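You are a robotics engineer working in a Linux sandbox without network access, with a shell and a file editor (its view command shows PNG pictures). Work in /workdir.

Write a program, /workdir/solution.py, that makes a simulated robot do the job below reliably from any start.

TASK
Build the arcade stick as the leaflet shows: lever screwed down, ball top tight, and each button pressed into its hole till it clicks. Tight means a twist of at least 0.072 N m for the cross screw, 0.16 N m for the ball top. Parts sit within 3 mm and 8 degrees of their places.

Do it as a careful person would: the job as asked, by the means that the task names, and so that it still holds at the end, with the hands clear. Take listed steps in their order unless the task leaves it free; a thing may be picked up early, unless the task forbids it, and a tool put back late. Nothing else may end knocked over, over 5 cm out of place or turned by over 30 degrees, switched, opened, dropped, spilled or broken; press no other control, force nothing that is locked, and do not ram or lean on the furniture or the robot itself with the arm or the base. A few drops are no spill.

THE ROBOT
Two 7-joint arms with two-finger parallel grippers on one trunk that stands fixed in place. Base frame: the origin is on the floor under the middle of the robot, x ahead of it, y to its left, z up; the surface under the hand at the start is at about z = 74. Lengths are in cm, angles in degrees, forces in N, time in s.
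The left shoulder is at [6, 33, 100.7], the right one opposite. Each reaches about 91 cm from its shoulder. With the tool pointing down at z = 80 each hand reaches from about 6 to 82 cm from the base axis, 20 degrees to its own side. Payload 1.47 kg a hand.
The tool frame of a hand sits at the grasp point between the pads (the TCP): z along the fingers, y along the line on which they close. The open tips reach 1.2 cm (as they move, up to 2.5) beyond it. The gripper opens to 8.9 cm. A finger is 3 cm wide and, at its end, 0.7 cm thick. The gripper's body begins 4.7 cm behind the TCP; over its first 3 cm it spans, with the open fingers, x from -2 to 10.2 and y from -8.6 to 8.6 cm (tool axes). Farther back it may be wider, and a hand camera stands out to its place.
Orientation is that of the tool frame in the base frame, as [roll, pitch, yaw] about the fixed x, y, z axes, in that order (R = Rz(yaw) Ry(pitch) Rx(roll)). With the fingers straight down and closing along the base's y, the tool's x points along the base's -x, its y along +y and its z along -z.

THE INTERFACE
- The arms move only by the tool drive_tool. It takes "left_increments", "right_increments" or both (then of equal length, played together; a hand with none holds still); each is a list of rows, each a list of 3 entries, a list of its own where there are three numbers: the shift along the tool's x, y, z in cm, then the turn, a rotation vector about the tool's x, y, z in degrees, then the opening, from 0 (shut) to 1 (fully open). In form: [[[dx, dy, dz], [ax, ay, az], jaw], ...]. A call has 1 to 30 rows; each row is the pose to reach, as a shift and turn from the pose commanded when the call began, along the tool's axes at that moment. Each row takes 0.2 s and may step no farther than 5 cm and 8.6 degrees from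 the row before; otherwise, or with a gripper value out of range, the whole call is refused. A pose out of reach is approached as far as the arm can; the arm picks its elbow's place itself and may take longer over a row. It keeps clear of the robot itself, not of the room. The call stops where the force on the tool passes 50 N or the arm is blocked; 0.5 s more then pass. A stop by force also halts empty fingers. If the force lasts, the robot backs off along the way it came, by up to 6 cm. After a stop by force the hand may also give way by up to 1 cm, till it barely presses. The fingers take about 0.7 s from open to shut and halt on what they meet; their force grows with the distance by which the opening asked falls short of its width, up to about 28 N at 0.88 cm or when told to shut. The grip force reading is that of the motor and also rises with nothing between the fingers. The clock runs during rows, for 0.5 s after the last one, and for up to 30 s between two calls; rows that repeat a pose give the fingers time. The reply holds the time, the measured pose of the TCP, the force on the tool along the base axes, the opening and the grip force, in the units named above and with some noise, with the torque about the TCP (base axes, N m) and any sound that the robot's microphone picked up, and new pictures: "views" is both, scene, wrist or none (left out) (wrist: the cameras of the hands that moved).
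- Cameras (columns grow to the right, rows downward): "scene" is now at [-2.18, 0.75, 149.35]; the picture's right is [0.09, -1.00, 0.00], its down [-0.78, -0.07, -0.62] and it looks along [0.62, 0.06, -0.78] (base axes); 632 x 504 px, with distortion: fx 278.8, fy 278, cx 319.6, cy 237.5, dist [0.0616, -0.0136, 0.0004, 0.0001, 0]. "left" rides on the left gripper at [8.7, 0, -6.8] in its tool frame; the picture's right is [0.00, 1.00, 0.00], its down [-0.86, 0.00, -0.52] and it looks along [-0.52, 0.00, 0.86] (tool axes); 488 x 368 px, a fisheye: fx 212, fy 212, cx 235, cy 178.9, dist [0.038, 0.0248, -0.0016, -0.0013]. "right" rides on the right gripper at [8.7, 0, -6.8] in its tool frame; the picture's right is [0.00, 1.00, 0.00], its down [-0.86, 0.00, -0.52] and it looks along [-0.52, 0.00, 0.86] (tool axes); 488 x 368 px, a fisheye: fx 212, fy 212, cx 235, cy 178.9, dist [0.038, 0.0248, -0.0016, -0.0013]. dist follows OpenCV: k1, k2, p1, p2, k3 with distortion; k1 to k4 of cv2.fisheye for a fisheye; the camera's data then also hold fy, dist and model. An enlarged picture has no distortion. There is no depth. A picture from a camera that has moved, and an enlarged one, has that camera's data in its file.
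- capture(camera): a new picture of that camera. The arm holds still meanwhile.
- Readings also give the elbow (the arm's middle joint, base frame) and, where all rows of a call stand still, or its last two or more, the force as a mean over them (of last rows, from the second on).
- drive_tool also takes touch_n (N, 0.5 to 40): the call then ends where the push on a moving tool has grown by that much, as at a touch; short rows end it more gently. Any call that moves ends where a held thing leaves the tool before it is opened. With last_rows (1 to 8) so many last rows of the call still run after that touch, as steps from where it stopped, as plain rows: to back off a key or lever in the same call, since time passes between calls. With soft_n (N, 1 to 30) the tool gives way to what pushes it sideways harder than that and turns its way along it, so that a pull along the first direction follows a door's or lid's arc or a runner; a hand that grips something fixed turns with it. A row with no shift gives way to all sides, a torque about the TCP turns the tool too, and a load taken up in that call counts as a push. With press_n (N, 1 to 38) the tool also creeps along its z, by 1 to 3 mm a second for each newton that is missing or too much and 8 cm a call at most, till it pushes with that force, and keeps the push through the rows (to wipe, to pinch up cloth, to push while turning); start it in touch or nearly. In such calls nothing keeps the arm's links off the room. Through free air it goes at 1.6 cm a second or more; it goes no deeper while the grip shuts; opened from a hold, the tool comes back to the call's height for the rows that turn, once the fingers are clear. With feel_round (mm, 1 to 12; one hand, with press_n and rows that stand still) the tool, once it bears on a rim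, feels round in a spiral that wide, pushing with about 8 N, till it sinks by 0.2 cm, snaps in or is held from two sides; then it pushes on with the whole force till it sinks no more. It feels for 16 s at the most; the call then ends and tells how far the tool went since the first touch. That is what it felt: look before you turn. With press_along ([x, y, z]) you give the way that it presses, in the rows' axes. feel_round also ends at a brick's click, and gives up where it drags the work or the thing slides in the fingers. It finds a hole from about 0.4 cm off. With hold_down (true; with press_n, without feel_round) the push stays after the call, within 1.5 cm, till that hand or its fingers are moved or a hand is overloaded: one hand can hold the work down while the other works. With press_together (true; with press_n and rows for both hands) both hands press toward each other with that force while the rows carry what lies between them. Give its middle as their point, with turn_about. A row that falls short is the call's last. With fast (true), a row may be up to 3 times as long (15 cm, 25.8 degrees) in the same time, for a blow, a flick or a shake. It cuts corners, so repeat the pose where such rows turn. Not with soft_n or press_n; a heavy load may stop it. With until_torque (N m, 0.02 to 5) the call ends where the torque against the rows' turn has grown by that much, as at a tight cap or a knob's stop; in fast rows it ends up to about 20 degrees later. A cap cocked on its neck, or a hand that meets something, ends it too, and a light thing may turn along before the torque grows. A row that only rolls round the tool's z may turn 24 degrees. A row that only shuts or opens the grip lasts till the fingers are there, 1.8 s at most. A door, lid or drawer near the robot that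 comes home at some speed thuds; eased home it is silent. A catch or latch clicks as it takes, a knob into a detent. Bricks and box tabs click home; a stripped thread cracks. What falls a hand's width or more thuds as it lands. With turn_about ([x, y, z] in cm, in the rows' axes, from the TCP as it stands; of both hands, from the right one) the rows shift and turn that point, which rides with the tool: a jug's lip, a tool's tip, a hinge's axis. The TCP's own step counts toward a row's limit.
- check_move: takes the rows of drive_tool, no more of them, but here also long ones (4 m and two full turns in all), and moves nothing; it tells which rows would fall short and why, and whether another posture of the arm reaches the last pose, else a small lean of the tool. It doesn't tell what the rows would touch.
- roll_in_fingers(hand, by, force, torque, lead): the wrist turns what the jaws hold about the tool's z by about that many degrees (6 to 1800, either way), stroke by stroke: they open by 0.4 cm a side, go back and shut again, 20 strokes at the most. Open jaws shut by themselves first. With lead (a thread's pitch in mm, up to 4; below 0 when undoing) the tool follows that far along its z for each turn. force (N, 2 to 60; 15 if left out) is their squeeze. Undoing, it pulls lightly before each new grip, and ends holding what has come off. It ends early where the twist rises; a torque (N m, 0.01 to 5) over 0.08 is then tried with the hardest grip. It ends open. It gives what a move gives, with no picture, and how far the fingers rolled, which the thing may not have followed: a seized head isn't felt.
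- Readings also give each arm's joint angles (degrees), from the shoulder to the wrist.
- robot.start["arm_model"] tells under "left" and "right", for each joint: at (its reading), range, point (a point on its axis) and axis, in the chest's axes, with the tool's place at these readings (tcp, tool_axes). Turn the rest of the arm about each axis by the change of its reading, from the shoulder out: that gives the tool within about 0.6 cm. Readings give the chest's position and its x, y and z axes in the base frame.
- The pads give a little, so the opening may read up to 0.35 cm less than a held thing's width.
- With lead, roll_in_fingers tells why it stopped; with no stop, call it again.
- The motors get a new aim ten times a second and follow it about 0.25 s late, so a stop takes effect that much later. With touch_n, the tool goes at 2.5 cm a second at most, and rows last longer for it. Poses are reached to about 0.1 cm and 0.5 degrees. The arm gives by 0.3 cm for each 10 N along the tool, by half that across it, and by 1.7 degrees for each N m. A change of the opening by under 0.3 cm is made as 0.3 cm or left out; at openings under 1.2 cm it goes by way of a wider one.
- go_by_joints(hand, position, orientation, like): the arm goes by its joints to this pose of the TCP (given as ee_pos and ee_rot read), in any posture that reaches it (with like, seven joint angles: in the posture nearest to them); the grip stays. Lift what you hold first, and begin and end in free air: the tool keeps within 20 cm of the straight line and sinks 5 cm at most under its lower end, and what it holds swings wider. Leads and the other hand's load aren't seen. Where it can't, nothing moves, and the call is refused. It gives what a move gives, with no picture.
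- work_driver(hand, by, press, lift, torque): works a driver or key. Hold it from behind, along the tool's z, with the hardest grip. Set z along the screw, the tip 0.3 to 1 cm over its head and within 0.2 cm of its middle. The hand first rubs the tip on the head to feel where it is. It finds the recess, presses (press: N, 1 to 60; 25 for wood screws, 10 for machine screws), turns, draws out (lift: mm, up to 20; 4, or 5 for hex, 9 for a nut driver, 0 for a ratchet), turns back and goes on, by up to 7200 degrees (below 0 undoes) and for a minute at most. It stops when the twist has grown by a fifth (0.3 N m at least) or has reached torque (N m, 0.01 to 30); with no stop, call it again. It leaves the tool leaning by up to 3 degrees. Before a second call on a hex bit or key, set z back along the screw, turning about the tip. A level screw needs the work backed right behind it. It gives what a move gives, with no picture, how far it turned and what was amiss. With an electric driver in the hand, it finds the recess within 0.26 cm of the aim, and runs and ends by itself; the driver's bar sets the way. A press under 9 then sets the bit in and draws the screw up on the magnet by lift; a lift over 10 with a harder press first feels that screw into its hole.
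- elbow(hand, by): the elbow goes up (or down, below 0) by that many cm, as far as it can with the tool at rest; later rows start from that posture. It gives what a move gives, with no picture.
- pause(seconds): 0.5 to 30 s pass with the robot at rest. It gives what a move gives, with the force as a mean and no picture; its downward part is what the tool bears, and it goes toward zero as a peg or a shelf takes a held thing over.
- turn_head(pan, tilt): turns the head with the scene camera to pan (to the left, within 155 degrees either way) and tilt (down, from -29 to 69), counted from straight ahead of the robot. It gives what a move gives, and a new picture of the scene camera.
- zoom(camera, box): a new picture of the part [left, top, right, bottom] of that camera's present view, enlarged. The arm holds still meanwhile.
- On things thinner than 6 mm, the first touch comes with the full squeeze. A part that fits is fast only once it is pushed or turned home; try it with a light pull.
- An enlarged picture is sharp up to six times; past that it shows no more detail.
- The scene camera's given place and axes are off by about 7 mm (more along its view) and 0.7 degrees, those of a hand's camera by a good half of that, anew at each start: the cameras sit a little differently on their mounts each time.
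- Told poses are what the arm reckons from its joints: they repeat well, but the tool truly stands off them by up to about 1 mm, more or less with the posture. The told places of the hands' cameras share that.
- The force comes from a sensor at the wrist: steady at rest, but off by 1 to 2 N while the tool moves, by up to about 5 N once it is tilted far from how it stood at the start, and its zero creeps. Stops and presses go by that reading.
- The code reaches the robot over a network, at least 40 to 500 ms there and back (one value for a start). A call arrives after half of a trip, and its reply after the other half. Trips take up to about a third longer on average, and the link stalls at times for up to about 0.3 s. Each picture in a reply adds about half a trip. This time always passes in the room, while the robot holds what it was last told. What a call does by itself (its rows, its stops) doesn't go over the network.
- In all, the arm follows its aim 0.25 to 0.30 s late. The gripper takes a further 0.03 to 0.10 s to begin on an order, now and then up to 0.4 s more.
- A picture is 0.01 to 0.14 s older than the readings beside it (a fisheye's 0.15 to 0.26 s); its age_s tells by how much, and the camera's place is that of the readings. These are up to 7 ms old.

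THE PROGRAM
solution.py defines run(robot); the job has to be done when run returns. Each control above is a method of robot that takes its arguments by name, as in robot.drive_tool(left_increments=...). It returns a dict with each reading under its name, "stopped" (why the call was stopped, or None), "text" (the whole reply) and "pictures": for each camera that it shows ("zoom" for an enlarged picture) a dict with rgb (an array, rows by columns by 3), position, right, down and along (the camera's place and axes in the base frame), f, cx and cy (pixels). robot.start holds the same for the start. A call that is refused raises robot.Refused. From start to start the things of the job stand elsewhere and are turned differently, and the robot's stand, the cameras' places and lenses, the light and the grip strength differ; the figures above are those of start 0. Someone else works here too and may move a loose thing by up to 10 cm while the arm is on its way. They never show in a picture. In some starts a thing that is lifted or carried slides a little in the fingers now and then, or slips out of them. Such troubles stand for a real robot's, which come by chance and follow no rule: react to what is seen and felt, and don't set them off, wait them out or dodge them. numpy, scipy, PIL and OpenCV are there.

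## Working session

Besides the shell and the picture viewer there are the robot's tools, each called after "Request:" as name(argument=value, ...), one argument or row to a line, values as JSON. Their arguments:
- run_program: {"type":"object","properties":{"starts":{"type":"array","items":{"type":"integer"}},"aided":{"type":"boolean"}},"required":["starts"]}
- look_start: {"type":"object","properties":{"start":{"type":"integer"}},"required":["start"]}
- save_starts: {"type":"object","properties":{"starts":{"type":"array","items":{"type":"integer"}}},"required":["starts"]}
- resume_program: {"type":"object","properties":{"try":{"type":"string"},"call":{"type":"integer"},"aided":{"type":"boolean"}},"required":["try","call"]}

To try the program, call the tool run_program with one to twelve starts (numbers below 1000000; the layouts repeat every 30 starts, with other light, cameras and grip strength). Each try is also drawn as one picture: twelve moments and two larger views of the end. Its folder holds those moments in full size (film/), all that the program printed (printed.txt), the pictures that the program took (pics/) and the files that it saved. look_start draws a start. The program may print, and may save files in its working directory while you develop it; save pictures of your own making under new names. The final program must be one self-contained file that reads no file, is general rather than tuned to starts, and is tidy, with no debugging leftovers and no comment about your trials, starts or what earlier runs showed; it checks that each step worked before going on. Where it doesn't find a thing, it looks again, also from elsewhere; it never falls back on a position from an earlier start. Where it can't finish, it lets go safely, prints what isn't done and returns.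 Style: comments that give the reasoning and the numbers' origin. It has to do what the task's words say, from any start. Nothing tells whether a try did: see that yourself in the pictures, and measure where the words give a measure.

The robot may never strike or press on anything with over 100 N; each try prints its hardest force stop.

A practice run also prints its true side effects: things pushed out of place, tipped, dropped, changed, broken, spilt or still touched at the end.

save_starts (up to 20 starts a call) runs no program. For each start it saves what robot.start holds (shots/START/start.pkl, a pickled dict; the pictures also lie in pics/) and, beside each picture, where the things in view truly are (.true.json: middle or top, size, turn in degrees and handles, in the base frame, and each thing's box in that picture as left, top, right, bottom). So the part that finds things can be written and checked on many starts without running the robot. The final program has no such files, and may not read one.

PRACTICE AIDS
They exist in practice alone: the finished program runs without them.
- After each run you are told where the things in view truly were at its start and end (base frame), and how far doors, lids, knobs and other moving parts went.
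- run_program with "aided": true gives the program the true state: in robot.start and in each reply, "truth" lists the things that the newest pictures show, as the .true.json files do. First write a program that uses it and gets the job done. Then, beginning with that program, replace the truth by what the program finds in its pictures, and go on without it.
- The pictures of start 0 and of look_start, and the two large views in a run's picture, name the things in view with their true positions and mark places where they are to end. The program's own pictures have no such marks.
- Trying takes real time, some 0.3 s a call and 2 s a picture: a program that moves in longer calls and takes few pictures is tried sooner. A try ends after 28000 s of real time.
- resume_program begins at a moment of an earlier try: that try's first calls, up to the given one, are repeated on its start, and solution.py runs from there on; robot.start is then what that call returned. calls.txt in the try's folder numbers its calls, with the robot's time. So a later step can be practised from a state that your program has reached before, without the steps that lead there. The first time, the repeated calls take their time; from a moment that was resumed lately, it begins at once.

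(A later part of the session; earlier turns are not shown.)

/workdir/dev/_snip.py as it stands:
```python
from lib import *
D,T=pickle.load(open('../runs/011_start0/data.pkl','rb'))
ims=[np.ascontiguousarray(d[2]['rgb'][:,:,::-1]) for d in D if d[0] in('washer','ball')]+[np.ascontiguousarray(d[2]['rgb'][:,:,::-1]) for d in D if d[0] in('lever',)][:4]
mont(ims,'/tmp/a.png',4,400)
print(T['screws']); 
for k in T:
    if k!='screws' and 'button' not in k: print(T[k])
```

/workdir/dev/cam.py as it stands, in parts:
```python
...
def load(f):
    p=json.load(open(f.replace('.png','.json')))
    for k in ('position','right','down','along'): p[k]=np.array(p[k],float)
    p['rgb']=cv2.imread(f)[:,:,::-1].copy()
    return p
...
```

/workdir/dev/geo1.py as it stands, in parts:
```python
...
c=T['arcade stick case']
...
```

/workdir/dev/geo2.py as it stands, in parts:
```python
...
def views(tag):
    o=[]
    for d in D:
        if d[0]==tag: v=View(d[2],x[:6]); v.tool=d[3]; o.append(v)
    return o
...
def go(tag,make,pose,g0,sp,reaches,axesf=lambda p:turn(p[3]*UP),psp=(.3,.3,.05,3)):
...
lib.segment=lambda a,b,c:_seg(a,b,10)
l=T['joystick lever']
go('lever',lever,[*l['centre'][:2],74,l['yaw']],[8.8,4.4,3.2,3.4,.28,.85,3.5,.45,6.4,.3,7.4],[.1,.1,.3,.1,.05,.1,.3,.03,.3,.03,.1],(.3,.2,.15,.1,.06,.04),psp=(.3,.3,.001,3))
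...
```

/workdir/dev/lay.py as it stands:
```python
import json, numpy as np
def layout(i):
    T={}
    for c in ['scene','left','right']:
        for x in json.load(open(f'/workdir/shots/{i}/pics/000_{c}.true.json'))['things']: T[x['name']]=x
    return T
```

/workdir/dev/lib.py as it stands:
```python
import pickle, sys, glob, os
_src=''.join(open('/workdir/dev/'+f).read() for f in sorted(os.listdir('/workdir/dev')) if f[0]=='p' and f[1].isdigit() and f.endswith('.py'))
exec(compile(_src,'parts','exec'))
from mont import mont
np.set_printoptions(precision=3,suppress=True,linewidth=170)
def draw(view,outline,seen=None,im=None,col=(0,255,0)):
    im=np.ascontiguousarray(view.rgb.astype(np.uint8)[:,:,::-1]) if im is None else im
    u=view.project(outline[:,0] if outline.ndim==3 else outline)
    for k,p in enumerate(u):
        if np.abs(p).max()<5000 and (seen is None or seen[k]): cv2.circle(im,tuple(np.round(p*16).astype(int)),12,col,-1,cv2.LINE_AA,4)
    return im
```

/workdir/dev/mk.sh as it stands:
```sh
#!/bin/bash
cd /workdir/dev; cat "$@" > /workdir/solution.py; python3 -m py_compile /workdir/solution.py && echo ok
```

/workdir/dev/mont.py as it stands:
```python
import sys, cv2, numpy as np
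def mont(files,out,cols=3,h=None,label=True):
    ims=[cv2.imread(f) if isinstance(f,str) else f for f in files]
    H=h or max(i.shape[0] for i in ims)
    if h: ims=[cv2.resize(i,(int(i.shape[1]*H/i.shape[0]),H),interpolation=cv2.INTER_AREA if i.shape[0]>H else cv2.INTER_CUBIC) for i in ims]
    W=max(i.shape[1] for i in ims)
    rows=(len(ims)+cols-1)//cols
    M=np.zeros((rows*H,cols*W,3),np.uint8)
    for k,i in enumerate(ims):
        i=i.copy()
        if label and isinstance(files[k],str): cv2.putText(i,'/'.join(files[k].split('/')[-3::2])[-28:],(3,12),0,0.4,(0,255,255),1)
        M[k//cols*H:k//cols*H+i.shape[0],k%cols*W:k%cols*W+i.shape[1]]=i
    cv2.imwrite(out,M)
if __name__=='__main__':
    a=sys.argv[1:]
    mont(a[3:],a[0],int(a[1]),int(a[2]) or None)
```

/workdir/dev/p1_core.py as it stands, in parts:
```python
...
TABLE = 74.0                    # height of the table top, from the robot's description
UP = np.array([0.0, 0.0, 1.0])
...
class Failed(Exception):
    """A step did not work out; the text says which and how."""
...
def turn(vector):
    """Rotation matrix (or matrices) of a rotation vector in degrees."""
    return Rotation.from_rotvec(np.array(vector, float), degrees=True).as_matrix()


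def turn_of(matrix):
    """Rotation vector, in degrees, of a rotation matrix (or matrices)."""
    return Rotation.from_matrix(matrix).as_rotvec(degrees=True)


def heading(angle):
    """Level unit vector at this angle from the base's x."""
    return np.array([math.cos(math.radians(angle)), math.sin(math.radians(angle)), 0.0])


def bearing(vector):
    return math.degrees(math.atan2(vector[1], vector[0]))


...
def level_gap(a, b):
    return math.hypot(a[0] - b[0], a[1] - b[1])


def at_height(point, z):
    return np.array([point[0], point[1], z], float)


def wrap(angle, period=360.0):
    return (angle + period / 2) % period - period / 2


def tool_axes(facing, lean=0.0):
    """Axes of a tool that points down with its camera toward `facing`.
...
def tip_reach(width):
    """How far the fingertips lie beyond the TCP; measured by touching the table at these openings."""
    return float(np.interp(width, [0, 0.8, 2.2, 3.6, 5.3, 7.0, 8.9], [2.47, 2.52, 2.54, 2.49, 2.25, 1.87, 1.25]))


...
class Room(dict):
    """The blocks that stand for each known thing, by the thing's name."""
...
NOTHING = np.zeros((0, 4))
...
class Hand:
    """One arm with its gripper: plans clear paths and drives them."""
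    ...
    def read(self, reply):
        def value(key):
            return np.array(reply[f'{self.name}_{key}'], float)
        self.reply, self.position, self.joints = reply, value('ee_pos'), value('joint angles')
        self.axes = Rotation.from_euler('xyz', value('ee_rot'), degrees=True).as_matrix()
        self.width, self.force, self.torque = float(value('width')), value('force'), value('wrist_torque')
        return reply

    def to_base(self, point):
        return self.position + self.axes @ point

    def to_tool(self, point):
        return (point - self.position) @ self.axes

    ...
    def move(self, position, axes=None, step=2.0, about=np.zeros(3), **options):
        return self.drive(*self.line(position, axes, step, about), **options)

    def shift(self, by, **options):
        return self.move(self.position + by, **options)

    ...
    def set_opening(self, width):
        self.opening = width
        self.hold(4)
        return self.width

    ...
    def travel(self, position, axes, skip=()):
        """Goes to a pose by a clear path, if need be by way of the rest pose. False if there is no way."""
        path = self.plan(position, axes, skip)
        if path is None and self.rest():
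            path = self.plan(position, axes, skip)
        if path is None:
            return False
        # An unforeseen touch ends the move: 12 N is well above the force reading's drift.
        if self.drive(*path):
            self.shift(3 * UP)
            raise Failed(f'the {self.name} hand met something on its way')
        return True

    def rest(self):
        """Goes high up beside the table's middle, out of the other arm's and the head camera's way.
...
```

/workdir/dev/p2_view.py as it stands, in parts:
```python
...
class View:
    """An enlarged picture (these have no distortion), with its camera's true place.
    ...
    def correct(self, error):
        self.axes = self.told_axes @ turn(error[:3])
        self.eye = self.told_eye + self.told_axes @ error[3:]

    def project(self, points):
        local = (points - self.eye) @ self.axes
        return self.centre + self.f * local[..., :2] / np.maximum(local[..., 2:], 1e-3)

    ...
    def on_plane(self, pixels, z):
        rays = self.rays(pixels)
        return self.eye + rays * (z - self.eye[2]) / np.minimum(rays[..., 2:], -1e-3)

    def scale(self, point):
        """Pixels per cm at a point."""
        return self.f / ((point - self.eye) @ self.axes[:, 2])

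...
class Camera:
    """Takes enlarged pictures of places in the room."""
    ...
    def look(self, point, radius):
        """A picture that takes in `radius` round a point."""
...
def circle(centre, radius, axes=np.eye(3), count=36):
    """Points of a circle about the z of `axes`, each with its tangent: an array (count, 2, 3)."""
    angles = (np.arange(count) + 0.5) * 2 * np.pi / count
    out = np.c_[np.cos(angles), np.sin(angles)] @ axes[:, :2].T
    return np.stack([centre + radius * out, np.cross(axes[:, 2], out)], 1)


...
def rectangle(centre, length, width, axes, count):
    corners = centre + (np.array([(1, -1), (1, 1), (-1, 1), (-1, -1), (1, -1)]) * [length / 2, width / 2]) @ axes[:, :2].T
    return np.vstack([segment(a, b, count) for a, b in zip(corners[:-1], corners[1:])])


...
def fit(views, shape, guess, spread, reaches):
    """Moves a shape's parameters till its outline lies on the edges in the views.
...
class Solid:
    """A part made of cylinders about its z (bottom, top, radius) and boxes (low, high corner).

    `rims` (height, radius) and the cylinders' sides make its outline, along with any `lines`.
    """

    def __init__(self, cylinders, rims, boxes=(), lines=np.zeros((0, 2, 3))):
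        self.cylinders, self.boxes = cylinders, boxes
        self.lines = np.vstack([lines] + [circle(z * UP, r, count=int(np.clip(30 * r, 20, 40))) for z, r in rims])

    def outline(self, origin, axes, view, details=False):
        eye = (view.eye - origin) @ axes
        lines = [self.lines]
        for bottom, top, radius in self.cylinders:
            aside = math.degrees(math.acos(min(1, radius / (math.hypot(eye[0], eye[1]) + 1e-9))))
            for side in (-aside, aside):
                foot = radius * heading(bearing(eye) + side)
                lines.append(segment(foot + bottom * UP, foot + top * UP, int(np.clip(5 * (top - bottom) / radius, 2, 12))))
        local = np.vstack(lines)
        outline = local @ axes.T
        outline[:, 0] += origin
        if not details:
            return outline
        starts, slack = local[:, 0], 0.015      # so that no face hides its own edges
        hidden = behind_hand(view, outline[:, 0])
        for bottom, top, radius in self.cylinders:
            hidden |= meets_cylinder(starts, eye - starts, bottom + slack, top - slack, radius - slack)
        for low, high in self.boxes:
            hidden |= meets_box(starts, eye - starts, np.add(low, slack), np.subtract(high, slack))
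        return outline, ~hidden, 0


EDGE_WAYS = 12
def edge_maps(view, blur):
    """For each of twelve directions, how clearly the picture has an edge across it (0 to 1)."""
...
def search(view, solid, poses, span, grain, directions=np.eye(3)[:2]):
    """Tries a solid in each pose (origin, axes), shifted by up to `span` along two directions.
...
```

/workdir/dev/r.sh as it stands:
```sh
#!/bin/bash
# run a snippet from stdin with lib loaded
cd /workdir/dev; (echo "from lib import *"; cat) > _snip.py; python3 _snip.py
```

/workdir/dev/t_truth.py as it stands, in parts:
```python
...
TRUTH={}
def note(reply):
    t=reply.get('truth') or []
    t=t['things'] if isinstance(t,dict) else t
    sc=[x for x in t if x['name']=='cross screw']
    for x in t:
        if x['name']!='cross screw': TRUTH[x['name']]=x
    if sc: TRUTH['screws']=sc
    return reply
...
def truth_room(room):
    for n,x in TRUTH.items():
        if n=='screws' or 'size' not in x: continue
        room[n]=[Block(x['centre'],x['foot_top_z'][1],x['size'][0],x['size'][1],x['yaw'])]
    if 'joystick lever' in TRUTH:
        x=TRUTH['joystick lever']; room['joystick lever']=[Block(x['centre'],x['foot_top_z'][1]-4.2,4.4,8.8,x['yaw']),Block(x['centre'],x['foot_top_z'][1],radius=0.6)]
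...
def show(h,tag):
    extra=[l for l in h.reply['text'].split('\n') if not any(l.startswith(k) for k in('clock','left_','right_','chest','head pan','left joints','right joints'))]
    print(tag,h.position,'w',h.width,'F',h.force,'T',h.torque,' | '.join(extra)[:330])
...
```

View /tmp/a.png

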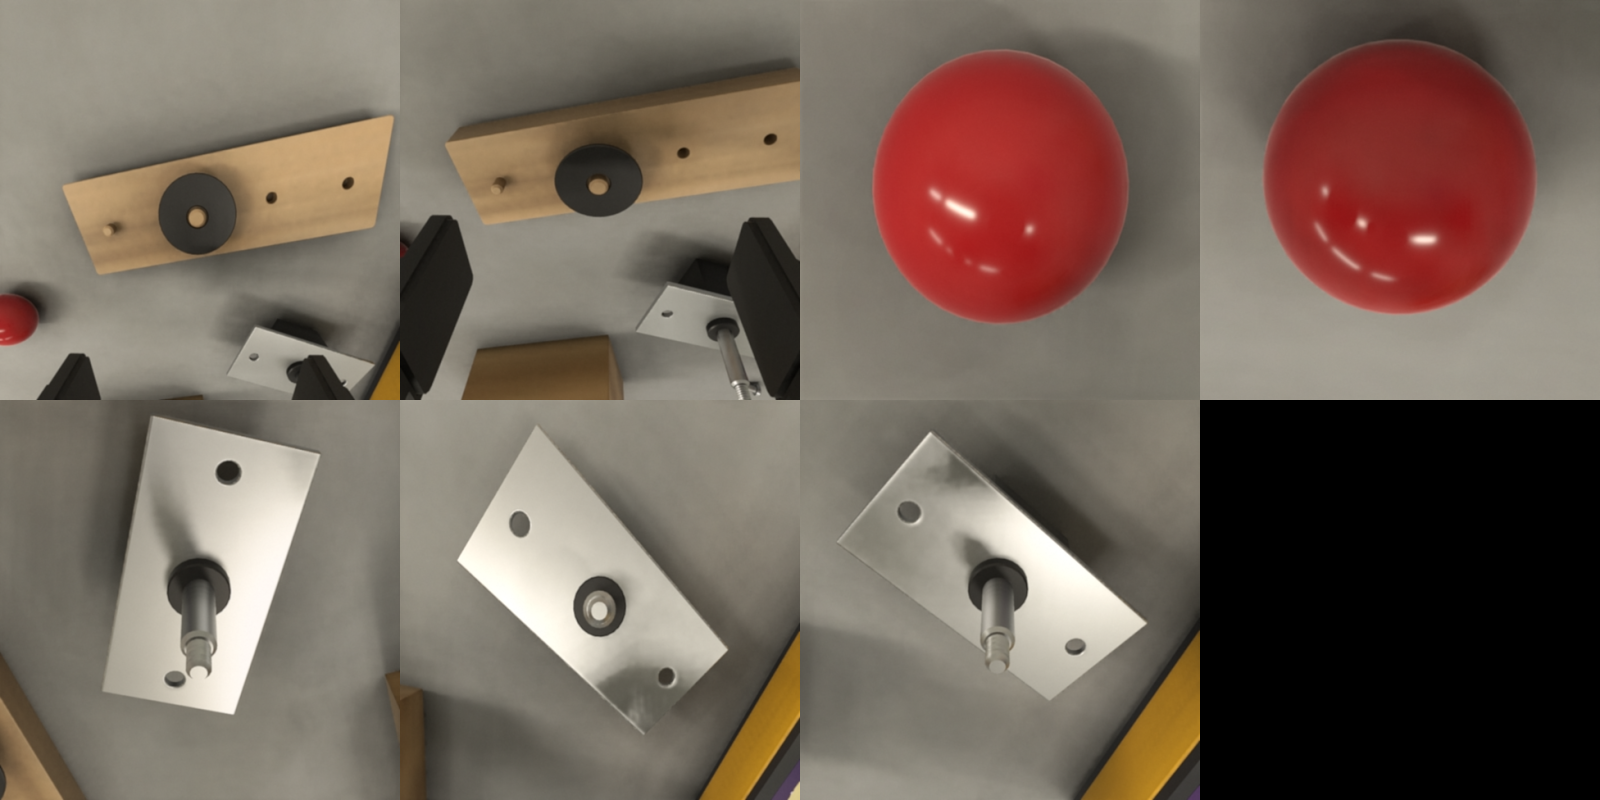

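```bash
cd /workdir/dev; cat geo1.py; ./r.sh <<'E'
from lay import layout
SL,SR=np.array([6,33,0]),np.array([6,-33,0])
H={'white':(3.2,6.4),'grey':(7.7,6.4),'red':(2,.4),'yellow':(6,1.6),'green':(10.2,1.6),'blue':(1.4,-4),'orange':(5.6,-2.8),'pink':(9.8,-2.8)}
def d(p): return '%2.0f/%2.0f'%(level_gap(p,SL),level_gap(p,SR))
for i in range(30):
    T=layout(i); c=T['arcade stick case']; A=turn(c['yaw']*UP); C=np.array(c['centre'])
    w=lambda x,y:C+A@[x,y,0]
    g=lambda n:d(T[n]['centre']) if n in T else '  ?  '
    hs=[min(level_gap(w(*h),SL),level_gap(w(*h),SR)) for h in H.values()]
    bs=[min(level_gap(T[n+' push button']['centre'],s) for s in(SL,SR)) for n in H if n+' push button' in T]
    print(i,'case %2.0f %3.0f %4.0f'%(C[0],C[1],c['yaw']),'sq',d(w(-8,0)),'scr',d(w(-8,3.4)),d(w(-8,-3.4)),'lev',g('joystick lever'),'wash',g('dust washer'),'ball',g('ball top'),'drv',g('electric cross screwdriver'),'holes<=%2.0f'%max(hs),'btn<=%2.0f'%max(bs))
E
```

```text
from lib import *
D,T=pickle.load(open('../runs/011_start0/data.pkl','rb'))
c=T['arcade stick case']
V=[]
for d in D:
    if d[0]=='cal':
        v=View(d[2],np.zeros(6)); v.h=0 if d[1]=='left' else 1; v.tool=d[3]; V.append(v)
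G0=np.array([(3.2,6.4,1.2),(7.7,6.4,1.2),(2,.4,1.5),(6,1.6,1.5),(10.2,1.6,1.5),(1.4,-4,1.5),(5.6,-2.8,1.5),(9.8,-2.8,1.5),(-7.7,0,5.6),(-8,3.4,.22),(-8,-3.4,.22),(-8,0,3.4)])
def outline(G,x,y,yaw,z=79.2):
    A=turn(yaw*UP); C=np.array([x,y,z])
    o=[circle(C+A@[a,b,0],r,A,48 if r>5 else 20 if r>1 else 10) for a,b,r in G[:11]]+[rectangle(C+A@[G[11,0],G[11,1],0],G[11,2],G[11,2],A,8)]
    ris=np.concatenate([np.full(len(k),-1 if i==8 else 1) for i,k in enumerate(o)])
    return np.vstack(o),ris
def shape(p,v,details=False):
    v.correct(p[6*v.h:6*v.h+6]); o,r=outline(G0 if len(p)==15 else p[15:].reshape(-1,3),*p[12:15])
    return (o,np.ones(len(o),bool),r) if details else o
x0=np.r_[np.zeros(12),c['centre'][:2],c['yaw']]; sp=np.r_[[.5]*3,[.4]*3,[.5]*3,[.4]*3,1,1,2]
x,q=fit(V,shape,x0,sp,(1.0,.7,.4,.3,.2)); print(x,q)
x,q=fit(V,shape,np.r_[x,G0.ravel()],np.r_[sp[:12],.001,.001,.001,[.3]*36],(.3,.2,.1,.1)); print(x[:15],q); print(x[15:].reshape(-1,3))
G=x[15:].reshape(-1,3)
pickle.dump(x,open('cal0.pkl','wb'))
for v in V:
    v.correct(x[6*v.h:6*v.h+6])
    def sh(p,v,details=False):
        o,r=outline(G,*p)
        return (o,np.ones(len(o),bool),r) if details else o
    p,q=fit([v],sh,np.r_[x[12:15],79.2],[1,1,2,1],(.2,.1,.1)); print(v.h,v.tool[0],p-np.r_[x[12:15],79.2],round(q,2))
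0 case 62   6  -86 sq 58/72 scr 61/75 55/69 lev 57/83 wash 66/95 ball 60/100 drv 46/85 holes<=70 btn<=65
1 case 48  12 -100 sq 46/68 scr 49/70 42/67 lev 67/78 wash 72/98 ball 71/106 drv 41/84 holes<=56 btn<=76
2 case 62   8  -89 sq 59/74 scr 62/77 56/72 lev 34/63 wash 55/88 ball 70/107 drv 44/87 holes<=71 btn<=74
3 case 62   3  -90 sq 61/72 scr 64/74 57/69 lev 44/64 wash 60/91 ball 48/73 drv 49/82 holes<=71 btn<=76
4 case 54 -12  176 sq 72/59 scr 74/58 70/61 lev 57/72 wash 65/85 ball 72/78 drv 42/66 holes<=53 btn<=70
5 case 59  -6 -151 sq 70/68 scr 73/68 67/68 lev 54/69 wash 63/83 ball 72/92 drv 51/80 holes<=58 btn<=83
6 case 52  -2   90 sq 63/52 scr 60/49 65/55 lev 54/82 wash 68/85 ball 72/71 drv 42/71 holes<=60 btn<=70
7 case 60  -8  -91 sq 63/63 scr 66/66 60/60 lev 43/58 wash 66/85 ball 73/93 drv 50/80 holes<=64 btn<=68
8 case 56  -9 -175 sq 71/63 scr 73/62 69/64 lev 50/62 wash 66/82 ball 69/93 drv 50/75 holes<=55 btn<=68
9 case 48  -6 -176 sq 63/58 scr 66/56 61/59 lev 78/77 wash 67/85 ball 59/72 drv 51/85 holes<=51 btn<=69
10 case 53  -6 -109 sq 58/61 scr 62/63 55/59 lev 49/72 wash 71/89 ball 69/96 drv 45/82 holes<=56 btn<=67
11 case 72   3   89 sq 76/71 scr 73/68 79/74 lev 58/62 wash 63/92 ball 73/105 drv 49/81 holes<=75 btn<=74
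12 case 62  -2  -90 sq 63/69 scr 66/71 60/66 lev 43/66 wash 67/89 ball 63/96 drv 44/79 holes<=69 btn<=75
13 case 63  -2  -90 sq 63/69 scr 66/72 60/66 lev 40/60 wash 65/88 ball 71/100 drv 48/79 holes<=69 btn<=72
14 case 63  18  -90 sq 58/82 scr 61/84 54/80 lev 44/64 wash 65/103 ball 71/101 drv 50/88 holes<=68 btn<=81
15 case 69  -4   91 sq 78/67 scr 75/64 80/70 lev 48/61 wash 69/91 ball 69/99 drv 48/81 holes<=74 btn<=68
16 case 62  -2  -90 sq 63/69 scr 66/71 60/66 lev 51/72 wash 76/95 ball 67/98 drv 51/86 holes<=69 btn<=76
17 case 68  13  -90 sq 63/82 scr 66/84 59/79 lev 46/73 wash 69/101 ball 76/108 drv 60/93 holes<=73 btn<=82
18 case 62   9  -88 sq 57/75 scr 61/77 54/72 lev 42/58 wash 62/94 ball 71/102 drv 38/79 holes<=70 btn<=76
19 case 52   1   -4 sq 49/52 scr 47/54 51/49 lev 43/70 wash 68/88 ball 53/77 drv 52/86 holes<=64 btn<=73
20 case 50   5    7 sq 46/52 scr 44/54 49/50 lev 52/74 wash 69/95 ball 67/83 drv 48/81 holes<=62 btn<=72
21 case 61  -2  -88 sq 61/68 scr 64/70 58/65 lev 76/104 wash 65/86 ball 60/90 drv 50/81 holes<=68 btn<=77
22 case 60   7 -178 sq 67/73 scr 68/72 65/75 lev 59/80 wash 69/92 ball 68/102 drv 51/85 holes<=60 btn<=78
23 case 50  -1    6 sq 50/48 scr 47/50 52/46 lev 49/74 wash 63/86 ball 66/96 drv 53/87 holes<=62 btn<=82
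24 case 60   8   84 sq 63/62 scr 59/60 66/65 lev 54/87 wash 64/94 ball 70/98 drv 41/84 holes<=63 btn<=76
25 case 51   5 -158 sq 58/66 scr 60/66 55/67 lev 54/85 wash 69/97 ball 65/103 drv 39/74 holes<=54 btn<=81
26 case 51  11  160 sq 58/67 scr 58/64 58/70 lev 50/80 wash 69/97 ball 73/106 drv 48/87 holes<=48 btn<=73
27 case 54   1  -15 sq 50/54 scr 49/57 51/51 lev 80/103 wash 59/82 ball 64/97 drv 41/76 holes<=67 btn<=76
28 case 68  -1    6 sq 65/63 scr 63/64 67/61 lev 67/80 wash 75/92 ball 56/72 drv 58/84 holes<=79 btn<=79
29 case 67  11    0 sq 58/69 scr 56/71 59/67 lev 57/81 wash 66/93 ball 65/98 drv 51/87 holes<=75 btn<=73
```

```bash
cd /workdir/dev
./r.sh <<'E'
D,T=pickle.load(open('../runs/011_start0/data.pkl','rb')); x=pickle.load(open('cal0.pkl','rb'))
ims=[]
for d in D:
    if d[0]=='screw':
        v=View(d[2],x[:6]); print(v.scale(np.array([49.5,22,74.4])))
        ims.append(cv2.resize(np.ascontiguousarray(d[2]['rgb'][100:330,100:400,::-1]),None,fx=3,fy=3,interpolation=cv2.INTER_CUBIC))
mont(ims,'/tmp/a.png',2)
E
```

```text
134.0461999335222
126.35832125631633
```

View /tmp/a.png

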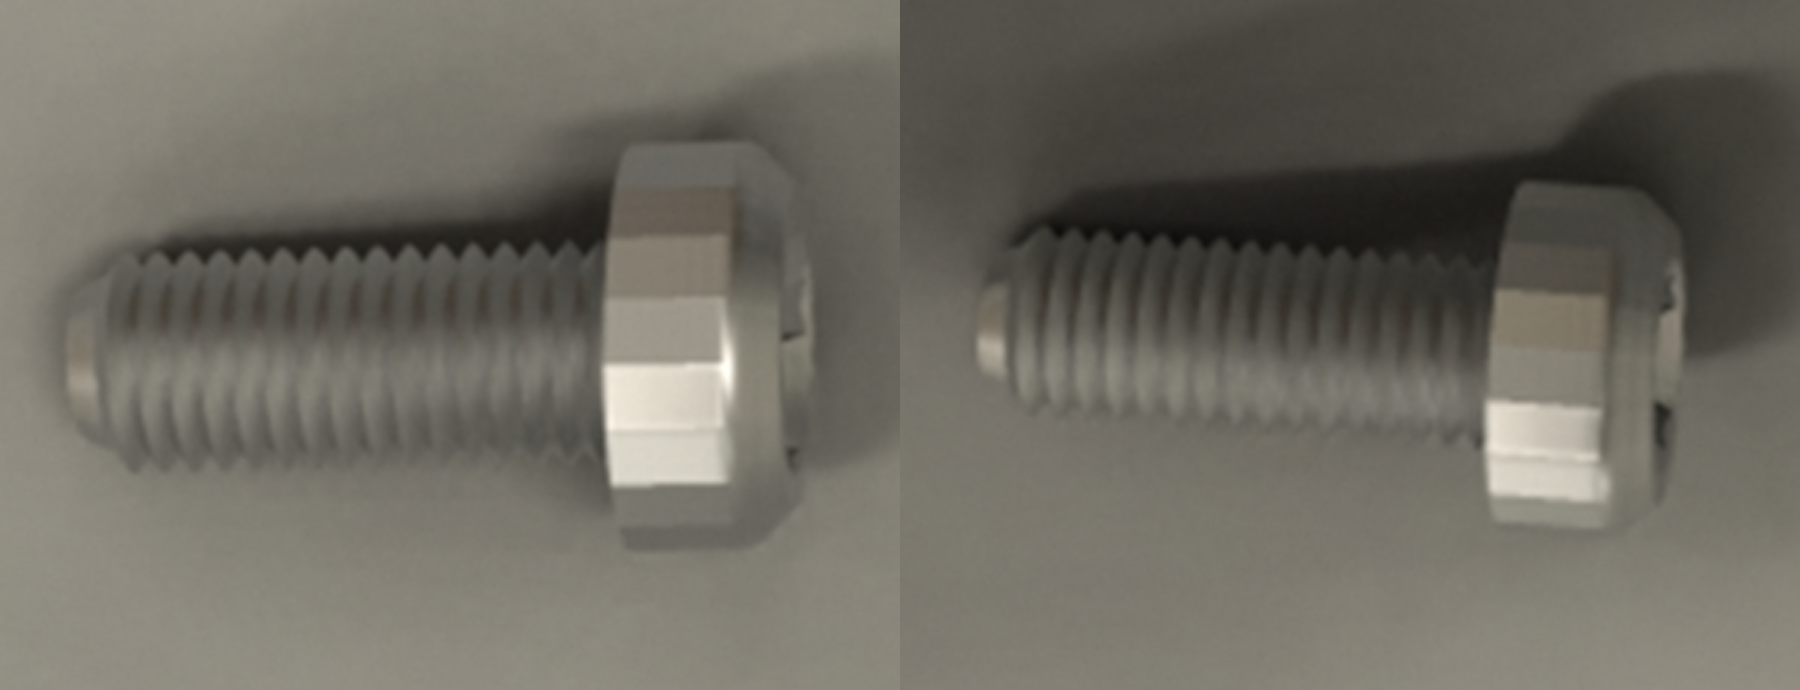

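```bash
cd /workdir/dev; ./r.sh <<'E'
import time
exec(open('geo2.py').read().split("l=T['joystick lever']")[0].split('\n',1)[1])
def find_thread(view, near):
    scale = view.scale(near)
    maps = edge_maps(view, 1.0)
    reach = int(0.6 * scale)
    y, x = np.mgrid[-reach:reach + 1, -reach:reach + 1] / scale
    best = (0,)
    for k, ridges in enumerate(maps):
        c, s, _ = heading(180 * k / EDGE_WAYS)
        patch = ((np.abs(c * x + s * y) < 0.55) & (np.abs(c * y - s * x) < 0.18)).astype(np.float32)
        _, strength, _, pixel = cv2.minMaxLoc(cv2.filter2D(ridges, -1, patch / patch.sum(), borderType=cv2.BORDER_CONSTANT))
        if strength > best[0]:
            middle, ahead = view.on_plane(np.array(pixel) + [[0, 0], [5 * c, 5 * s]], TABLE + 0.35)
            best = strength, middle, bearing(ahead - middle)
    return best
def screw(g):
    sl,sr,hh,hr,dh,dr,tr=g
    return Solid([(-sl+.1,0,sr),(0,hh,hr)],[(-sl,tr),(0,hr),(hh,hr),(dh,dr)])
g0=[1.35,.23,.3,.46,.43,.34,.15]
for v in views('screw'):
    t=time.time(); b=find_thread(v,np.array([49.5,22,74.4])); print(b,time.time()-t)
    poses=[]
    for a in np.r_[-24:25:6,156:205:6]+b[2]:
        A=turn(a*UP)@turn([0,80,0]); poses.append((at_height(b[1]+.68*A[:,2],74.44),A))
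    r=search(v,screw(g0),poses,0.3,0.03); print(time.time()-t,[(round(a,2),b,round(bearing(c[:,2]))) for a,b,c in r[:12:2]])
go('screw',screw,[*r[0][1],bearing(r[0][2][:,2]),80],g0,[.1,.03,.05,.03,.05,.05,.05],(.08,.05,.04,.03,.02,.02),axesf=lambda p:turn(p[3]*UP)@turn([0,p[4],0]),psp=(.5,.5,.1,10,3))
mont([cv2.resize(i[100:330,100:400],None,fx=2.5,fy=2.5) for i in ims],'/tmp/a.png',2)
E
```

```text
(0.17840953171253204, array([49.456, 21.37 , 74.35 ]), 167.04906091805475) 0.16576862335205078
0.3218705654144287 [(0.14, array([49.026, 21.321, 74.44 ]), 179), (0.12, array([48.563, 21.46 , 74.44 ]), 167), (0.12, array([49.089, 21.473, 74.44 ]), 155), (0.11, array([49.181, 21.895, 74.44 ]), 149), (0.1, array([49.963, 21.649, 74.44 ]), 11), (0.1, array([49.973, 21.399, 74.44 ]), 5)]
(0.19584879279136658, array([49.607, 22.318, 74.35 ]), -104.28295016532593) 0.11533546447753906
0.21524381637573242 [(0.3, array([49.382, 21.459, 74.44 ]), -104), (0.27, array([49.465, 21.449, 74.44 ]), -110), (0.25, array([49.371, 21.507, 74.44 ]), -116), (0.21, array([49.38 , 21.529, 74.44 ]), -86), (0.16, array([49.192, 21.582, 74.44 ]), -128), (0.14, array([49.989, 22.646, 74.44 ]), 70)]
screw [  49.401   21.419   74.516 -102.296   78.683] | [1.363 0.22  0.296 0.45  0.396 0.311 0.175] 0.56
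```

View /tmp/a.png

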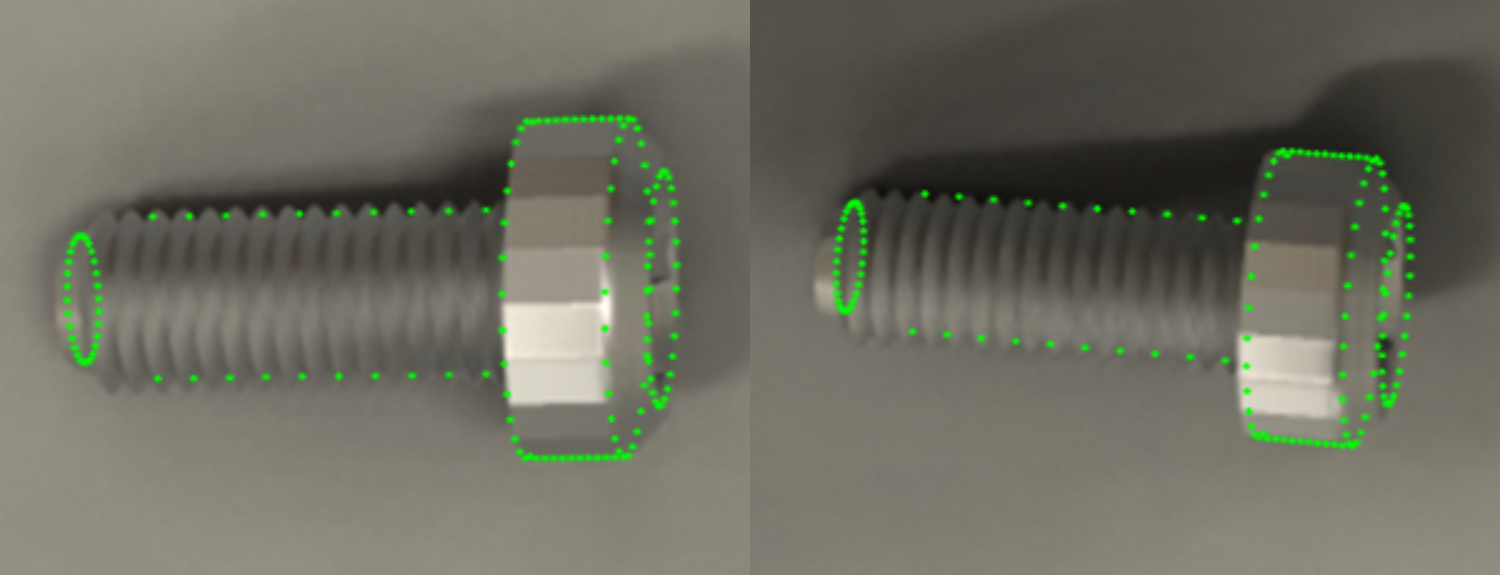

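```bash
cd /workdir/dev; python3 - <<'E'
s=open('p2_view.py').read()
s=s.replace('''    `rims` (height, radius) and the cylinders' sides make its outline, along with any `lines`.
    """

    def __init__(self, cylinders, rims, boxes=(), lines=np.zeros((0, 2, 3))):
        self.cylinders, self.boxes = cylinders, boxes
''','''    `rims` (height, radius) and the cylinders' sides make its outline, along with any `lines`.
    """

    def __init__(self, cylinders=(), rims=(), boxes=(), lines=np.zeros((0, 2, 3)), rising=0):
        self.cylinders, self.boxes, self.rising = cylinders, boxes, rising
''')
s=s.replace("return outline, ~hidden, 0\n","return outline, ~hidden, self.rising\n")
s+='''

def settle(views, solid, origin, axes, shifts, turns, reaches):
    """Fits a solid's pose. It may move by about each of `shifts` and turn by about each of `turns`.

    Returns the origin, the axes and the share of the outline that was found.
    """
    shifts, turns = np.reshape(shifts, (-1, 3)), np.reshape(turns, (-1, 3))

    def pose(amounts):
        return origin + amounts[:len(shifts)] @ shifts, turn(amounts[len(shifts):] @ turns) @ axes

    count = len(shifts) + len(turns)
    amounts, share = fit(views, lambda amounts, view, details=False: solid.outline(*pose(amounts), view, details),
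                         np.zeros(count), np.ones(count), reaches)
    return (*pose(amounts), share)
'''
open('p2_view.py','w').write(s)
s=open('p1_core.py').read()
s=s.replace("        # An unforeseen touch ends the move: 12 N is well above the force reading's drift.\n","")
open('p1_core.py','w').write(s)
E
cat > p3_parts.py <<'E'


# ---------------------------------------------------------------- the parts
# All sizes were measured by fitting these outlines to close pictures from several sides.

# The case's frame lies in the middle of its top, with x from the lever's end to the buttons' end.
CASE_TOP = TABLE + 5.2
CASE_LENGTH, CASE_WIDTH = 29.0, 18.0
SQUARE_HOLE, SQUARE_SIDE = np.array([-8.0, 0, 0]), 3.48
SCREW_HOLES = [SQUARE_HOLE + [0, 3.4, 0], SQUARE_HOLE - [0, 3.4, 0]]
# The buttons in the leaflet's order (steps 6 to 8), each with its hole's place and radius.
BUTTON_HOLES = {name: (np.array([x, y, 0.0]), radius) for name, x, y, radius in (
    ('white', 3.2, 6.4, 1.2), ('grey', 7.7, 6.4, 1.2),
    ('red', 2.0, 0.4, 1.5), ('yellow', 6.0, 1.6, 1.5), ('green', 10.2, 1.6, 1.5),
    ('blue', 1.4, -4.0, 1.5), ('orange', 5.6, -2.8, 1.5), ('pink', 9.8, -2.8, 1.5))}


def case_solid(filled=()):
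    """The case's top: the cream disc, and the dark holes that aren't `filled` yet."""
    disc = circle(np.array([-7.7, -0.05, 0]), 5.6, count=48)
    holes = [circle(place, radius, count=20) for name, (place, radius) in BUTTON_HOLES.items() if name not in filled]
    if 'lever' not in filled:
        holes += [rectangle(SQUARE_HOLE, SQUARE_SIDE, SQUARE_SIDE, np.eye(3), 8)]
        holes += [circle(place, 0.25, count=10) for place in SCREW_HOLES]
    lines = np.vstack([disc] + holes)
    return Solid(lines=lines, rising=np.where(np.arange(len(lines)) < len(disc), -1, 1))


# The lever's frame lies under its foot, with y along the plate.
PLATE_TOP, PLATE_WIDTH, PLATE_LENGTH = 3.25, 4.4, 8.8
LEVER_HEIGHT = 7.4
LEVER = Solid([(PLATE_TOP, 3.45, 0.9), (3.45, 6.35, 0.45), (6.35, LEVER_HEIGHT, 0.3)], [(3.45, 0.9), (6.35, 0.45)],
              [((-2.2, -4.4, 3.0), (2.2, 4.4, PLATE_TOP))],
              np.vstack([rectangle(PLATE_TOP * UP, PLATE_WIDTH, PLATE_LENGTH, np.eye(3), 14)]
                        + [circle(np.array([0, y, PLATE_TOP]), 0.3, count=12) for y in (-3.4, 3.4)]))

# A screw's frame lies under its head, with z from the tip to the head. Lying, it rests on the head's
# rim and on its tip, 80 degrees from upright.
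SCREW_LENGTH, HEAD_RADIUS, HEAD_HEIGHT = 1.4, 0.455, 0.3
SCREW = Solid([(0.1 - SCREW_LENGTH, 0, 0.22), (0, HEAD_HEIGHT, HEAD_RADIUS)], [(0, HEAD_RADIUS), (HEAD_HEIGHT, HEAD_RADIUS)],
              lines=circle((0.04 - SCREW_LENGTH) * UP, 0.17, count=8))


def lying_screw(place, towards_head):
    return at_height(place, TABLE + 0.45), turn(towards_head * UP) @ turn([0, 80, 0])


def calibrate(hand, camera, origin, axes):
    """Finds how a hand's camera sits on its mount, from pictures of the case with the hand turned.

    The case stays put, so whatever makes it seem to move is the mount's error. Returns the case's
    pose as this arm reckons it.
    """
    shoulder, solid, views = hand.arm.shoulder, case_solid(), []
    outward, distance = bearing(origin - shoulder), level_gap(origin, shoulder)
    for facing, height, lean in ((-140, 16, 0), (-70, 16, 0), (0, 16, 0), (0, 11, 25), (70, 16, 0), (140, 16, 0), (140, 10, 0)):
        # Beyond 60 cm the hand stays nearer and tips outward, so that it can turn and still see the case.
        back = max(distance - 60, 0)
        position = origin + height * UP - back * heading(outward) - 0.2 * lean * heading(outward)
        tool = turn(-1.8 * back * heading(outward + 90)) @ tool_axes(outward + facing, lean)
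        if hand.travel(position, tool):
            views.append(camera.look(origin, 14))
    if len(views) < 4:
        raise Failed(f'the {hand.name} hand cannot look at the case from enough sides')
    found = [search(view, solid, [(origin, turn(a * UP) @ axes) for a in range(-6, 7, 2)], 3, 0.15)[0] for view in views]
    origin = np.median([place for _, place, _ in found], 0)
    yaw = bearing(np.mean([turned[:, 0] for _, _, turned in found], 0))

    def shape(values, view, details=False):
        view.correct(values[:6])
        return solid.outline(at_height(values[6:8], CASE_TOP), turn(values[8] * UP), view, details)

    # The mount is off by about 0.4 degrees and 0.4 cm, by the robot's description.
    values, share = fit(views, shape, np.r_[np.zeros(6), origin[:2], yaw], [0.5] * 3 + [0.4] * 3 + [1, 1, 2],
                        (1.0, 0.7, 0.4, 0.3, 0.2, 0.1))
    if share < 0.5:
        raise Failed(f'the {hand.name} camera could not be matched to the case')
    camera.error = values[:6]
    return at_height(values[6:8], CASE_TOP), turn(values[8] * UP)
E
cat >> t_truth.py <<'E'
import base64
def wire(robot):
    """note truth of every zoom; keep the pictures"""
    z=robot.zoom
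    def zoom(**k):
        r=note(z(**k)); zoom.last=r; return r
    robot.zoom=zoom
def mark(view,solid,o,A,name):
    im=np.ascontiguousarray(view.rgb.astype(np.uint8)[:,:,::-1])
    out,seen,_=solid.outline(o,A,view,True)
    for p in view.project(out[seen,0]):
        if np.abs(p).max()<5000: cv2.circle(im,tuple(np.round(p*16).astype(int)),12,(0,255,0),-1,cv2.LINE_AA,4)
    mark.n=getattr(mark,'n',0)+1
    cv2.imwrite(f'm{mark.n:02d}_{name}.png',im)
LEV=np.diag([1.,1,0])[:2]
E
cat > t3.py <<'E'
def run(robot):
    room=Room(); L=Hand(robot,'left',room); R=Hand(robot,'right',room); note(robot.start); wire(robot)
    cam=Camera(robot,'left',L); S=Camera(robot,'scene'); truth_room(room)
    R.rest(); L.rest()
    for P in ((58,22,76),(58,-22,76),(60,5,74),(60,25,74)): S.look(np.array(P,float),25 if P[2]>75 else 10)
    truth_room(room); tr('screws')
    c=TRUTH['arcade stick case']
    C,CA=calibrate(L,cam,at_height(c['centre'],79.2),turn(c['yaw']*UP)); print('cal',cam.error,C,bearing(CA[:,0]),c['centre'],c['yaw'])
    lv=TRUTH['joystick lever']; P=at_height(lv['centre'],74); A=turn(lv['yaw']*UP)
    out=bearing(P-L.arm.shoulder)
    def grip(P,A,f): return P+(3.0-0.25+tip_reach(4.4))*UP, tool_axes(bearing(A[:,1])+f)
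    f=0 if abs(wrap(bearing(A[:,1])-out))<90 else 180
    L.set_opening(5.8)
    p,T=grip(P,A,f); print(L.travel(p+6.5*UP,T))
    v=cam.look(P+4*UP,5.5); P,A,q=settle([v],LEVER,P,A,[[.3,0,0],[0,.3,0],[0,0,.03]],[3*UP],(.3,.2,.1,.06)); print('lever',P,bearing(A[:,0]),q); mark(v,LEVER,P,A,'lever')
    p,T=grip(P,A,f); L.move(p+6.5*UP,T); L.move(p,T,touch_n=6); show(L,'down'); L.set_opening(0); show(L,'grip')
    o,OA=L.to_tool(P),L.axes.T@A
    L.shift(4*UP); v=cam.look(L.to_base(o)+4*UP,5.5)
    P,A,q=settle([v],LEVER,L.to_base(o),L.axes@OA,(L.axes*[.2,.1,.1]).T,(L.axes*[1,3,1]).T,(.3,.2,.1,.06)); mark(v,LEVER,P,A,'held')
    print('in hand',L.to_tool(P)-o,turn_of(L.axes.T@A@OA.T),q); o,OA=L.to_tool(P),L.axes.T@A; tr('joystick lever')
    room.pop('joystick lever'); L.load=np.array([[*(o+OA@[0,y,z]),r] for y,z,r in ((0,1.5,2.6),(3,3,2.2),(-3,3,2.2))])
    H=C+CA@SQUARE_HOLE; out=bearing(H-L.arm.shoulder)
    GA=min((CA,CA@turn(180*UP)),key=lambda G:abs(wrap(bearing((G@OA.T)[:,0])-out)))
    T=GA@OA.T; print(L.travel(H+2.5*UP-T@o,T)); L.move(H+1*UP-T@o,T)
    v=cam.look(H+3*UP,8); C2,CA2,q=settle([v],case_solid(),C,CA,np.diag([.2,.2,.05]),[UP],(.3,.2,.1)); print('case',C2-C,turn_of(CA2@CA.T),q); mark(v,case_solid(),C2,CA2,'case')
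    print('foot err',L.to_base(o)-H, turn_of(L.axes@OA@GA.T))
    L.move(H+.3*UP-T@o,T); print('foot err',L.to_base(o)-H)
    L.move(H-3*UP-T@o,T,step=0.4,touch_n=5); show(L,'in'); print('foot',L.to_base(o)-H)
    L.set_opening(5.6); L.load=NOTHING; L.shift(7*UP); v=cam.look(H+UP,6); tr('joystick lever'); tr('arcade stick case')
    P,A,q=settle([v],LEVER,H-3*UP,GA,np.diag([.2,.2,.2]),[2*UP],(.3,.2,.1,.06)); mark(v,LEVER,P,A,'seated'); print('seated',P-H,turn_of(A@GA.T),q)
    pickle.dump(dict(start={k:v for k,v in robot.start.items() if k in('arm_model','chest position')},err=cam.error,C=C,CA=CA,TRUTH=TRUTH,lens={k:{a:(b if a!='rgb' else np.zeros(b.shape[:2]+(0,))) for a,b in p.items()} for k,p in robot.start['pictures'].items()},mount=cam.mount),open('state.pkl','wb'))
E
./mk.sh p1_core.py p2_view.py p3_parts.py t_truth.py t3.py
```

```text
ok
```

Request:
run_program(
  starts=[1],
  aided=true,
)

```text
start 1: the program ran to its end; ended at 75 s after 48 calls; force stops 0; side effects: none; picture: runs/012_start1/film.png
truly, at the start (base frame, cm): arcade stick case middle [48.1, 11.7, 76.6], turned -100.0 degrees; joystick lever middle [69.7, 12.2, 77.7], turned 155.0 degrees; dust washer middle [77.9, 33.6, 76.9], turned -77.0 degrees; ball top middle [75.6, 46.8, 75.7], turned -118.0 degrees; pink push button middle [70.0, 0.9, 75.6], turned 74.0 degrees; white push button middle [79.2, -12.1, 75.6], turned -159.0 degrees; green push button middle [58.8, -30.3, 75.6], turned 168.0 degrees; blue push button middle [61.9, -14.4, 75.6], turned 21.0 degrees; red push button middle [49.6, -23.2, 75.6], turned 162.0 degrees; grey push button middle [73.4, -4.5, 75.6], turned 170.0 degrees; orange push button middle [78.6, 13.1, 75.6], turned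 -114.0 degrees; yellow push button middle [69.3, -19.6, 75.6], turned 121.0 degrees; electric cross screwdriver middle [46.0, 41.4, 89.9], turned -122.0 degrees; way bar (green end pushed in: it drives in; red: o middle [45.6, 41.7, 84.8], slid to 0.5 (shut -0.5, open 0.5); electric cross screwdriver shaft middle [46.1, 41.4, 79.5], turned to -0.0 degrees (shut 0.0, open 360.0); tool block middle [46.1, 41.4, 77.5], turned -122.0 degrees
truly, at the end (base frame, cm): arcade stick case middle [48.1, 11.7, 76.6], turned -100.0 degrees; joystick lever middle [49.5, 19.7, 79.9], turned 80.0 degrees; dust washer middle [77.9, 33.6, 76.9], turned -77.0 degrees; cross screw middle [62.9, 0.7, 74.3], turned 170.0 degrees; cross screw middle [63.6, 26.7, 74.3], turned 62.0 degrees; ball top middle [75.6, 46.8, 75.7], turned -118.0 degrees; pink push button middle [70.0, 0.9, 75.6], turned 74.0 degrees; white push button middle [79.2, -12.1, 75.6], turned -159.0 degrees; green push button middle [58.8, -30.3, 75.6], turned 168.0 degrees; blue push button middle [61.9, -14.4, 75.6], turned 21.0 degrees; red push button middle [49.6, -23.2, 75.6], turned 162.0 degrees; grey push button middle [73.4, -4.5, 75.6], turned 170.0 degrees; orange push button middle [78.6, 13.1, 75.6], turned -114.0 degrees; yellow push button middle [69.3, -19.6, 75.6], turned 121.0 degrees; electric cross screwdriver middle [46.0, 41.4, 89.9], turned -122.0 degrees; way bar (green end pushed in: it drives in; red: o middle [45.6, 41.7, 84.8], slid to 0.5 (shut -0.5, open 0.5)
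truly, parts that move: way bar (green end pushed in: it drives in; red: o slides from -5 (shut) to 5 (open) mm: 5 at the start, 5 to 5 on the way, 5 at the end; electric cross screwdriver shaft turns from 0 (shut) to 360 (open) degrees: -0 at the start, -0 to -0 on the way, -0 at the end
  truth screws [63.6, 26.7, 74.3] yaw 62.0 tilt 80
cal [ 0.22 -0.09 -0.03  0.41  0.06 -0.14] [48.17 11.9  79.2 ] -100.36340457794716 [48.1, 11.7, 76.6] -100.0
True
lever [69.82 12.16 74.02] 154.92797875813443 0.75
down [69.81 12.15 79.12] w 5.8 F [ 0.  -0.2  0.2] T [ 0.03  0.03 -0.01] 
grip [69.83 12.17 79.16] w 4.4 F [-0.1  0.1  0.2] T [-0.04  0.01 -0.01] 
in hand [-0.16  0.07  0.04] [ 0.02 -0.57 -0.27] 0.7876712328767124
  truth joystick lever [69.8, 12.2, 81.6] yaw 155.0 tilt 0
True
case [-0.09 -0.08  0.01] [ 0.    0.   -0.06] 0.7094594594594594
foot err [0.03 0.04 1.03] [-0.07  0.09  0.26]
foot err [ 0.06 -0.04  0.35]
in [49.67 19.78 84.27] w 4.4 F [-0.5 -0.4 -0.4] T [0.01 0.06 0.01] stopped in row 3 (left hand): the force on the tool changed by as much as was asked; the commanded pose now lies on the row's line, as far along as the tool got
foot [-0.07 -0.03 -0.11]
  truth joystick lever [49.5, 19.7, 79.9] yaw 80.0 tilt 0
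  truth arcade stick case [48.1, 11.7, 76.6] yaw -100.0 tilt 0
seated [-0.   -0.06 -2.91] [0.   0.   0.58] 0.8058823529411765
```

```bash
cd /workdir; ls runs/012_start1; python3 dev/mont.py /tmp/a.png 4 450 runs/012_start1/m0*.png; tail -12 runs/012_start1/calls.txt | cut -c1-200
```

```text
calls.txt
film
film.png
m01_lever.png
m02_held.png
m03_case.png
m04_seated.png
pics
printed.txt
solution.py
state.pkl
37 61.5 s pause
38 61.6 s zoom
39 65.2 s drive_tool
40 66.1 s drive_tool
41 67.2 s pause
42 67.4 s zoom
43 68.3 s drive_tool
44 69.6 s drive_tool
45 71.7 s drive_tool
46 73.2 s drive_tool
47 74.3 s pause
48 74.5 s zoom
```

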